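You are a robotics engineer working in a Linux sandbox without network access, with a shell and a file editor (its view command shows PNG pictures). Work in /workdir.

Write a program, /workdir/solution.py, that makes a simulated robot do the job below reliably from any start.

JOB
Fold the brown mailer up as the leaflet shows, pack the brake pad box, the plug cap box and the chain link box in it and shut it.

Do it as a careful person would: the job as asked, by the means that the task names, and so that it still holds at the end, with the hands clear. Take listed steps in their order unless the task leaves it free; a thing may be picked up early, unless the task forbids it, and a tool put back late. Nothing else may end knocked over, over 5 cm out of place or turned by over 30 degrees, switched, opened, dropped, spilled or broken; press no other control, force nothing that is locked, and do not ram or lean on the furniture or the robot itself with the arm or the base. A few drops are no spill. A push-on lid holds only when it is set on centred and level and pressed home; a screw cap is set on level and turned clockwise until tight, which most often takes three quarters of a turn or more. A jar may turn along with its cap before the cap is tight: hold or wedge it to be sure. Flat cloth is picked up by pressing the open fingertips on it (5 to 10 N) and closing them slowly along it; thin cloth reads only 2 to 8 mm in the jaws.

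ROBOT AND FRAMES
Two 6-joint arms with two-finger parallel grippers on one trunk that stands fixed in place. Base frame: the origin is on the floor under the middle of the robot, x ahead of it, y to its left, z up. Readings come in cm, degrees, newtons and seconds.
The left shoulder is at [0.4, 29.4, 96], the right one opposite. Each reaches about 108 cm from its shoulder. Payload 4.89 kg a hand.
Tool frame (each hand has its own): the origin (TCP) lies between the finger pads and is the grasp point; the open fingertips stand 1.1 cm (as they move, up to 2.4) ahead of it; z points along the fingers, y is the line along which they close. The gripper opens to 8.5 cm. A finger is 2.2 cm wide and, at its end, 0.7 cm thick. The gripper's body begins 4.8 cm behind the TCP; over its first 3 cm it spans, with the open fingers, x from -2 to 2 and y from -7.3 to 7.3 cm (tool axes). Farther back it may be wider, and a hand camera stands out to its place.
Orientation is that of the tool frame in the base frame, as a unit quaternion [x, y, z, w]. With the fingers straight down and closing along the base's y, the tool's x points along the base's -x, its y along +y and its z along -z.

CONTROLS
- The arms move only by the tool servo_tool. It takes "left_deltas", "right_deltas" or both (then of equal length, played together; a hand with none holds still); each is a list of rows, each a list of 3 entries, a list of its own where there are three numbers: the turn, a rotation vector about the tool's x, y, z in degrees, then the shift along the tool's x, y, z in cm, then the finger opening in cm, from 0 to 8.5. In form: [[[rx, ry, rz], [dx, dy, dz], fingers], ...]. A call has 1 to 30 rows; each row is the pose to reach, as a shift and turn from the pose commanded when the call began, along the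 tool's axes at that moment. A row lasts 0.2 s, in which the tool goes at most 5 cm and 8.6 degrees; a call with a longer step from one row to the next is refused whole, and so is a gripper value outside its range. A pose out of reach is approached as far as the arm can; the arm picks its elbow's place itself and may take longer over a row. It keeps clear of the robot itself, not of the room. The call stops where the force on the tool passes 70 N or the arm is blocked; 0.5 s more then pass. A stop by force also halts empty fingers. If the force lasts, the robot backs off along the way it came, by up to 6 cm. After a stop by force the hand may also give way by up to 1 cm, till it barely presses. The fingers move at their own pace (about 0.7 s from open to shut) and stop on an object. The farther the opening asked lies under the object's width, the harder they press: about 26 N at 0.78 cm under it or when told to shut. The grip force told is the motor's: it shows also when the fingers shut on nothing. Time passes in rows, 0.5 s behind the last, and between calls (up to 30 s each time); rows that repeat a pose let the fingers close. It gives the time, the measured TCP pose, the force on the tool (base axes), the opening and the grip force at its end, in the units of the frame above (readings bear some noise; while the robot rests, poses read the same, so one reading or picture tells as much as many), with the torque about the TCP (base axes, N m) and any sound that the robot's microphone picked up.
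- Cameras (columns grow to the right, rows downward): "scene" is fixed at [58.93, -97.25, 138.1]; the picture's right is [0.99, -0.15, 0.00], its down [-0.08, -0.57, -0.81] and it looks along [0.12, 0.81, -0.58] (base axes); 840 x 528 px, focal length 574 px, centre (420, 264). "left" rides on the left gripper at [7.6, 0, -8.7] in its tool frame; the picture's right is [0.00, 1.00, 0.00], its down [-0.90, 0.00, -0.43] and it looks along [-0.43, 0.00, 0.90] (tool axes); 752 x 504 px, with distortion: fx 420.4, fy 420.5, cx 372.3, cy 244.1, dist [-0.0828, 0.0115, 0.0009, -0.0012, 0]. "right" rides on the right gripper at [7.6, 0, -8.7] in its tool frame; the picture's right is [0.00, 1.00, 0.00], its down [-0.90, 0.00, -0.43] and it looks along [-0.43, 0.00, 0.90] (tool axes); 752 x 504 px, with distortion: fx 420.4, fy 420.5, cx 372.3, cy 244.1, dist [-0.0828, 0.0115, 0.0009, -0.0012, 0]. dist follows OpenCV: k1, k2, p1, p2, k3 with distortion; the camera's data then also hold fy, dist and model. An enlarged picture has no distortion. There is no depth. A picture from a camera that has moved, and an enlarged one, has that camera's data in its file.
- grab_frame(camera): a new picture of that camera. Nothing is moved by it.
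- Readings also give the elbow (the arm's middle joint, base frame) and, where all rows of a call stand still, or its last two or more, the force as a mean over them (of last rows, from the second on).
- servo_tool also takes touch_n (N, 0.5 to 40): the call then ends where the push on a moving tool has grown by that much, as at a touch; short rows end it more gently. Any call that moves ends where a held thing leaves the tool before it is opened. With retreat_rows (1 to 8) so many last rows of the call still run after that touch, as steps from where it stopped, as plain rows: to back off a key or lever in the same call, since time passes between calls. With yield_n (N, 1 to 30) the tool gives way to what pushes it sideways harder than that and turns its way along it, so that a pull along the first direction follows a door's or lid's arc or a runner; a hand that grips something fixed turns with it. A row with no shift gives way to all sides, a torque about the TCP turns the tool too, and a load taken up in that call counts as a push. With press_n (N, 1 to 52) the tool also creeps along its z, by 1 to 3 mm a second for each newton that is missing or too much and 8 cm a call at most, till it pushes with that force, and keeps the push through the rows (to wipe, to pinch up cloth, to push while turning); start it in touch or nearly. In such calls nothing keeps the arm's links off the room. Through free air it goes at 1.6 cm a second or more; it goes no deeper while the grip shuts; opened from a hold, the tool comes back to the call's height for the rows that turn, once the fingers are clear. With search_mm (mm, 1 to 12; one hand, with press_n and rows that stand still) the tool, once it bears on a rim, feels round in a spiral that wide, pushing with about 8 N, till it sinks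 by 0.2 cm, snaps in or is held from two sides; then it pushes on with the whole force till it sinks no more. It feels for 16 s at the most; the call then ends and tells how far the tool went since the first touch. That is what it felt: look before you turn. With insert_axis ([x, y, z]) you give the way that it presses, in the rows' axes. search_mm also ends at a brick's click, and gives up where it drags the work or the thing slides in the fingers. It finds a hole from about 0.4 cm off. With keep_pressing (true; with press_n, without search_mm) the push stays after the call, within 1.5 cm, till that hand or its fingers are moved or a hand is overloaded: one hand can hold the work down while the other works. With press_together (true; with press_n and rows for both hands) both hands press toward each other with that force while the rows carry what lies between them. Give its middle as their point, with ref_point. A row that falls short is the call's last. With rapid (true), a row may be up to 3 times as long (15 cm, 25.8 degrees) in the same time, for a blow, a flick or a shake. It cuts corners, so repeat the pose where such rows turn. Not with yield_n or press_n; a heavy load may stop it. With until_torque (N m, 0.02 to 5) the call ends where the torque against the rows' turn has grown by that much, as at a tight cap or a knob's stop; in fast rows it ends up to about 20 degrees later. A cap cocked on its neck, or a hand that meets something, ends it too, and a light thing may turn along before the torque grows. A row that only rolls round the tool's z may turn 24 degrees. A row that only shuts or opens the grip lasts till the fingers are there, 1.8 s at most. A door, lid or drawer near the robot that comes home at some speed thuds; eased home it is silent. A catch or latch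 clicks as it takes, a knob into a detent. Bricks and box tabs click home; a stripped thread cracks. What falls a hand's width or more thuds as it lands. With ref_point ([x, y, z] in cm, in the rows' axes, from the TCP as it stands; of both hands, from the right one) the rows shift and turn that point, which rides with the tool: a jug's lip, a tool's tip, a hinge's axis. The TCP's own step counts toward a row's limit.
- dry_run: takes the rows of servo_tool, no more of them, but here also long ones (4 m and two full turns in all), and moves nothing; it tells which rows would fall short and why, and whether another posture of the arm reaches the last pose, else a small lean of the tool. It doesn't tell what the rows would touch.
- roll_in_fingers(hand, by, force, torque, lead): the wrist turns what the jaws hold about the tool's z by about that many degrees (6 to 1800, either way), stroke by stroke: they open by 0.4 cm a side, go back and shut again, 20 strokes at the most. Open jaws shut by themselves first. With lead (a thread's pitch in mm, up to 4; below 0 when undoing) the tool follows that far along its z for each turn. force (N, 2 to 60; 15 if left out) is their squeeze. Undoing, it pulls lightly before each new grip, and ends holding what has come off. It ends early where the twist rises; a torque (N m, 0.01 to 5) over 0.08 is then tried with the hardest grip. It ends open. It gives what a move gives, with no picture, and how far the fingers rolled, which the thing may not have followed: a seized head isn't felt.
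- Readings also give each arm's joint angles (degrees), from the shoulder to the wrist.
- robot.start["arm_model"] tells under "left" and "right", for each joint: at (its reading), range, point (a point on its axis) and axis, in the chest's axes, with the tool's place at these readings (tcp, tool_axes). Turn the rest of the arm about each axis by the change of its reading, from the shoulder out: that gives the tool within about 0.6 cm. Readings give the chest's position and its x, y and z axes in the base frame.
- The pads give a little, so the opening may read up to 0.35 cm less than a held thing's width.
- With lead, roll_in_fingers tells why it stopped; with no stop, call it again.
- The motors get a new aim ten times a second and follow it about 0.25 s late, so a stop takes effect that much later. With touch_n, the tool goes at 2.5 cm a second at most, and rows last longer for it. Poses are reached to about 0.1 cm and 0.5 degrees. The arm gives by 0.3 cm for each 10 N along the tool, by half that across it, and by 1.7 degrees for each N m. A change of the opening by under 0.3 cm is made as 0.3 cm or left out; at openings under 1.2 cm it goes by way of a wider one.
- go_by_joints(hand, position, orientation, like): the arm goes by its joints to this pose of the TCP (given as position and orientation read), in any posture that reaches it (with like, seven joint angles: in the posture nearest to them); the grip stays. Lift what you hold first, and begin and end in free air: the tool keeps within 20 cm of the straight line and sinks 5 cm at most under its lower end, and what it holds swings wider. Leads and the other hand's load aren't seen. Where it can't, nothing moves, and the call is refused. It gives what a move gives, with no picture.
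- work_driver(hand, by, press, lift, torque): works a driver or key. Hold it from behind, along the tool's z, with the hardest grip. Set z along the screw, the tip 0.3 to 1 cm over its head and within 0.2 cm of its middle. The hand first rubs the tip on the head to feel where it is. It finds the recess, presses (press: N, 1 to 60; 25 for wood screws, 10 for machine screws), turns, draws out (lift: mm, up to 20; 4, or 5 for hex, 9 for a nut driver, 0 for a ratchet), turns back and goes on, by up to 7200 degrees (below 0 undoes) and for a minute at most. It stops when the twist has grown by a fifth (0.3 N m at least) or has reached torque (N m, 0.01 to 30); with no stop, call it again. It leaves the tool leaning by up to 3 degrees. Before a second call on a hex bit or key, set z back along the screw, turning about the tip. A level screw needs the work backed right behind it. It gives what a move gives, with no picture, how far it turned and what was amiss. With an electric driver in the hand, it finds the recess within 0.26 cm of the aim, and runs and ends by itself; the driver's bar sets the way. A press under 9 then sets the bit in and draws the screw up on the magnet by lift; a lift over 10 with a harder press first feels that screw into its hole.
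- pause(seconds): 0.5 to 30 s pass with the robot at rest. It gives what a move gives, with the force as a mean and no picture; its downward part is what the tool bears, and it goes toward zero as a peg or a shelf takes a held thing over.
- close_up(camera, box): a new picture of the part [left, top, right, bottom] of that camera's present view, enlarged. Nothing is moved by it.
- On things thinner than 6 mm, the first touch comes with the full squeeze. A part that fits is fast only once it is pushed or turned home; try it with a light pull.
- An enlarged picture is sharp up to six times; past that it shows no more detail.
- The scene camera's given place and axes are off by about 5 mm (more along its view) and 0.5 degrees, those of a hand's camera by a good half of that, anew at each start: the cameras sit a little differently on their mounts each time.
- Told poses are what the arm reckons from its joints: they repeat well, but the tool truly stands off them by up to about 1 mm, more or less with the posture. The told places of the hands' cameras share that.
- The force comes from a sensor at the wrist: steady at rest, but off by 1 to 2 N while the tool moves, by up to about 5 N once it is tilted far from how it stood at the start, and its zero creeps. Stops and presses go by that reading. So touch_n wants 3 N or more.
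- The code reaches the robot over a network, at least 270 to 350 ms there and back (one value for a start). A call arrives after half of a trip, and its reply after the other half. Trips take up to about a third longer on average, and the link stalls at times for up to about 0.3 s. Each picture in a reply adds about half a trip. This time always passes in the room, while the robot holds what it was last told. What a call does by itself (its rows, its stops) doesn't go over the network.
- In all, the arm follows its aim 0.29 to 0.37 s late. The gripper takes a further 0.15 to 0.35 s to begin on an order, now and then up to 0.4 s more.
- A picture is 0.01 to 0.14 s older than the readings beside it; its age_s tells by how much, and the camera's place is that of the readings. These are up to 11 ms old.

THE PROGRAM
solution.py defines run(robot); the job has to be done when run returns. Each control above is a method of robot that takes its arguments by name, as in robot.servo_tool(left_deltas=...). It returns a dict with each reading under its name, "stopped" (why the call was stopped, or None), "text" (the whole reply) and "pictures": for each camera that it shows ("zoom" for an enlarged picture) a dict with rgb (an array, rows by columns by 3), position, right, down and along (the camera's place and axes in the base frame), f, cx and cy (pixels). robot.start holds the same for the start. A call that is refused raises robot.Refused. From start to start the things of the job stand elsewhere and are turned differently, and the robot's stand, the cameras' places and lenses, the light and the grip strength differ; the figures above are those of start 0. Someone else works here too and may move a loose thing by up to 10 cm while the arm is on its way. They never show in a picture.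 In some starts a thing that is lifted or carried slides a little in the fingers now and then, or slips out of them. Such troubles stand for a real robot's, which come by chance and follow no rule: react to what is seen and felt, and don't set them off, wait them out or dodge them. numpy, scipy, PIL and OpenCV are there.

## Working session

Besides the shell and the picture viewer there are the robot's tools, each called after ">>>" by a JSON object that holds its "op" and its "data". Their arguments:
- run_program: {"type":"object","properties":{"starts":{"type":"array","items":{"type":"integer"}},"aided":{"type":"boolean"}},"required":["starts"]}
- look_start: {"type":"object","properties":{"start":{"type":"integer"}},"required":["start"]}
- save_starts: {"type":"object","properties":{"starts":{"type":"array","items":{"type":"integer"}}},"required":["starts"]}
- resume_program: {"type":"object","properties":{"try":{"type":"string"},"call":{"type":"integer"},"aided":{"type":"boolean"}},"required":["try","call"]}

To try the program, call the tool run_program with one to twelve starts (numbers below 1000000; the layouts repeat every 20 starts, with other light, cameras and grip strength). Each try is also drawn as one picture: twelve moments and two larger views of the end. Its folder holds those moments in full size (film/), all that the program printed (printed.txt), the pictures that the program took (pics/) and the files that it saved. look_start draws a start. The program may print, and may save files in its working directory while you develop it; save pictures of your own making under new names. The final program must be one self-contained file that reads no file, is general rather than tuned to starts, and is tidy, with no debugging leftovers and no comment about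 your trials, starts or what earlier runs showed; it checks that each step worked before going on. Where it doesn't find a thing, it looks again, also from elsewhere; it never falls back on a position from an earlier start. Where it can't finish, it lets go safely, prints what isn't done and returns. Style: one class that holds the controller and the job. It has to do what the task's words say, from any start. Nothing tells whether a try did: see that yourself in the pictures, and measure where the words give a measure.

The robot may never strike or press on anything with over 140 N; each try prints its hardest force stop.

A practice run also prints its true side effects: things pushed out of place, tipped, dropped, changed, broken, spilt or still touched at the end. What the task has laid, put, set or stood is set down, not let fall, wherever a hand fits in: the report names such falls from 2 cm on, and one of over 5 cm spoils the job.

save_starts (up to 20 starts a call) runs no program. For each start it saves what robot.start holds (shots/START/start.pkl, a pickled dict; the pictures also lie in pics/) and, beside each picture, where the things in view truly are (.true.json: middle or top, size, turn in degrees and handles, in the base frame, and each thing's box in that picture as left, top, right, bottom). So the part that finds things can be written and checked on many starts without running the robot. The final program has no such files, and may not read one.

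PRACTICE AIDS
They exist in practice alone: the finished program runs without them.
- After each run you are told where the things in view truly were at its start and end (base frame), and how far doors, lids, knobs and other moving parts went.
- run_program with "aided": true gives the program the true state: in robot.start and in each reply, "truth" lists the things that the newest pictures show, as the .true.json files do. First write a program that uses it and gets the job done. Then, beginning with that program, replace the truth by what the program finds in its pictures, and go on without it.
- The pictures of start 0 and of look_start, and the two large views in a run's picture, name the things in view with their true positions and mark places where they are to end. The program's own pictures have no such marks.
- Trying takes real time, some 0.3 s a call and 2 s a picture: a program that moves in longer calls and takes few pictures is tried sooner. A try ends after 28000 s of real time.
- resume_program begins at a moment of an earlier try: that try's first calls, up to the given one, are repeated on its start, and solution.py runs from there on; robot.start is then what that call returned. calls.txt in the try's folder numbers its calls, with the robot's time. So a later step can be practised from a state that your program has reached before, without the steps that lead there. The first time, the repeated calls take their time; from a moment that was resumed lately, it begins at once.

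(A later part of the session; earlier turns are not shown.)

View /workdir/tmp/s.png

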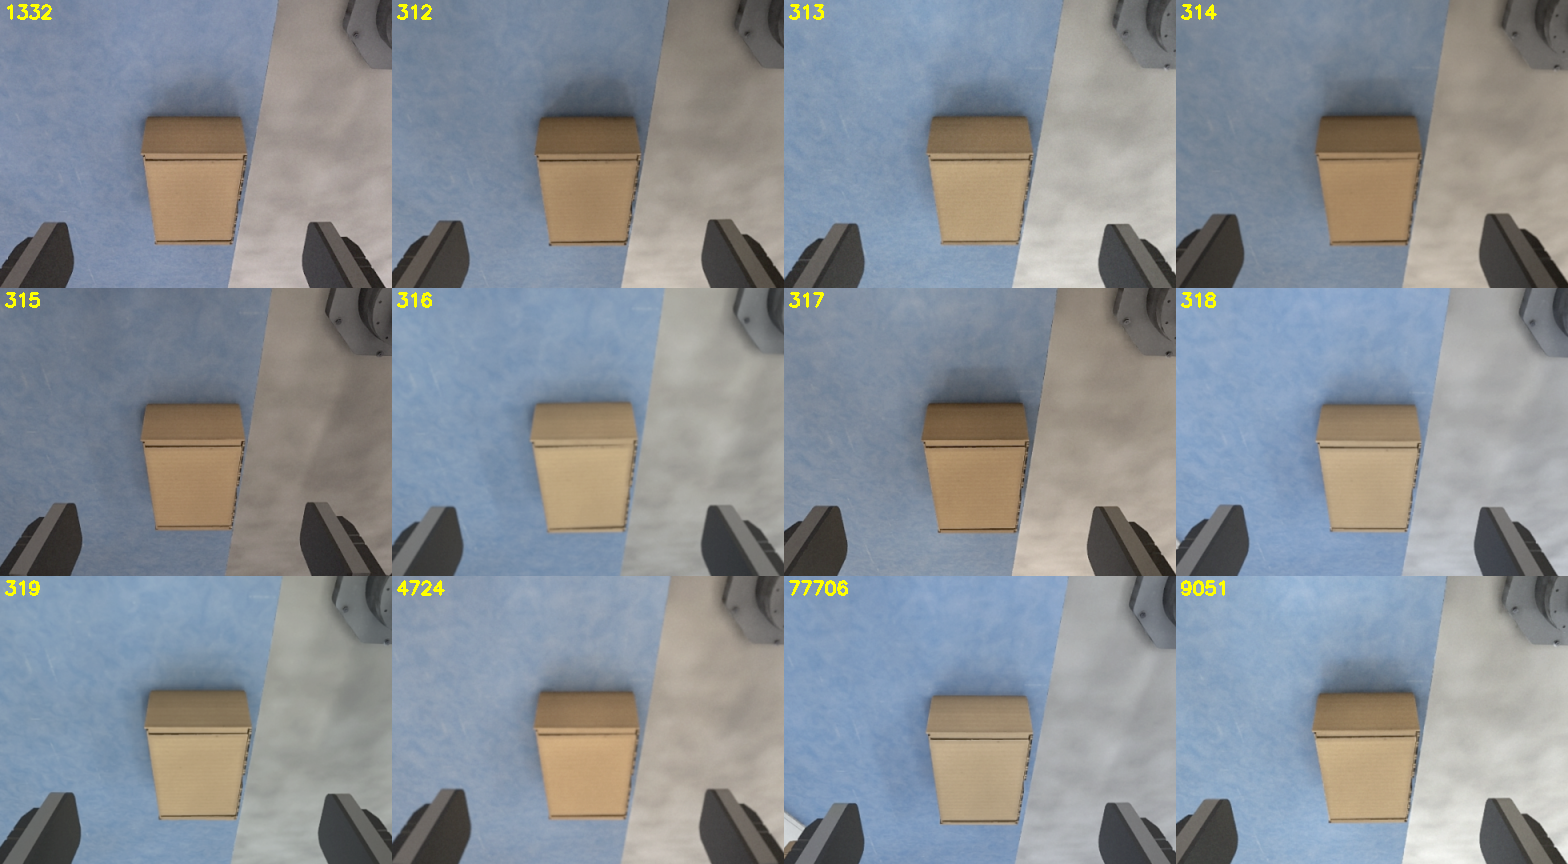

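```bash
cd /workdir && cmp solution.py core_v6.py && echo same && python3 -m py_compile solution.py && echo compiles && wc -l solution.py && grep -nE "^(import|from|class|def) " solution.py; grep -nE "open\(|pickle|truth|imwrite|np\.load|np\.save" solution.py | head
```

```text
same
compiles
1037 solution.py
1:import re
2:from contextlib import suppress
3:from functools import partial
4:from itertools import product
6:import cv2
7:import numpy as np
8:from scipy.spatial.transform import Rotation
46:def unit(v):
51:def turn(axis, degrees):
55:def cos(degrees):
59:def sin(degrees):
63:def wrap(degrees, period=360.0):
67:def lean(towards, degrees):
72:def tool(back, camera):
79:def tip_ahead(opening):
84:def tip_extent(R, direction, opening=0.0):
91:def mailer(**folds):
102:def cuboid(size):
106:def placed(pieces, x, y, yaw, z=0.0):
111:def project(view, points):
118:def paint(shape, outlines):
126:def silhouette(view, pieces):
130:def footprint(pieces):
134:def from_above(views, colour, z):
141:def clearance(mask):
146:def fit(views, evidence, shape, guesses, steps):
169:class Packer:
1036:def run(robot):
```

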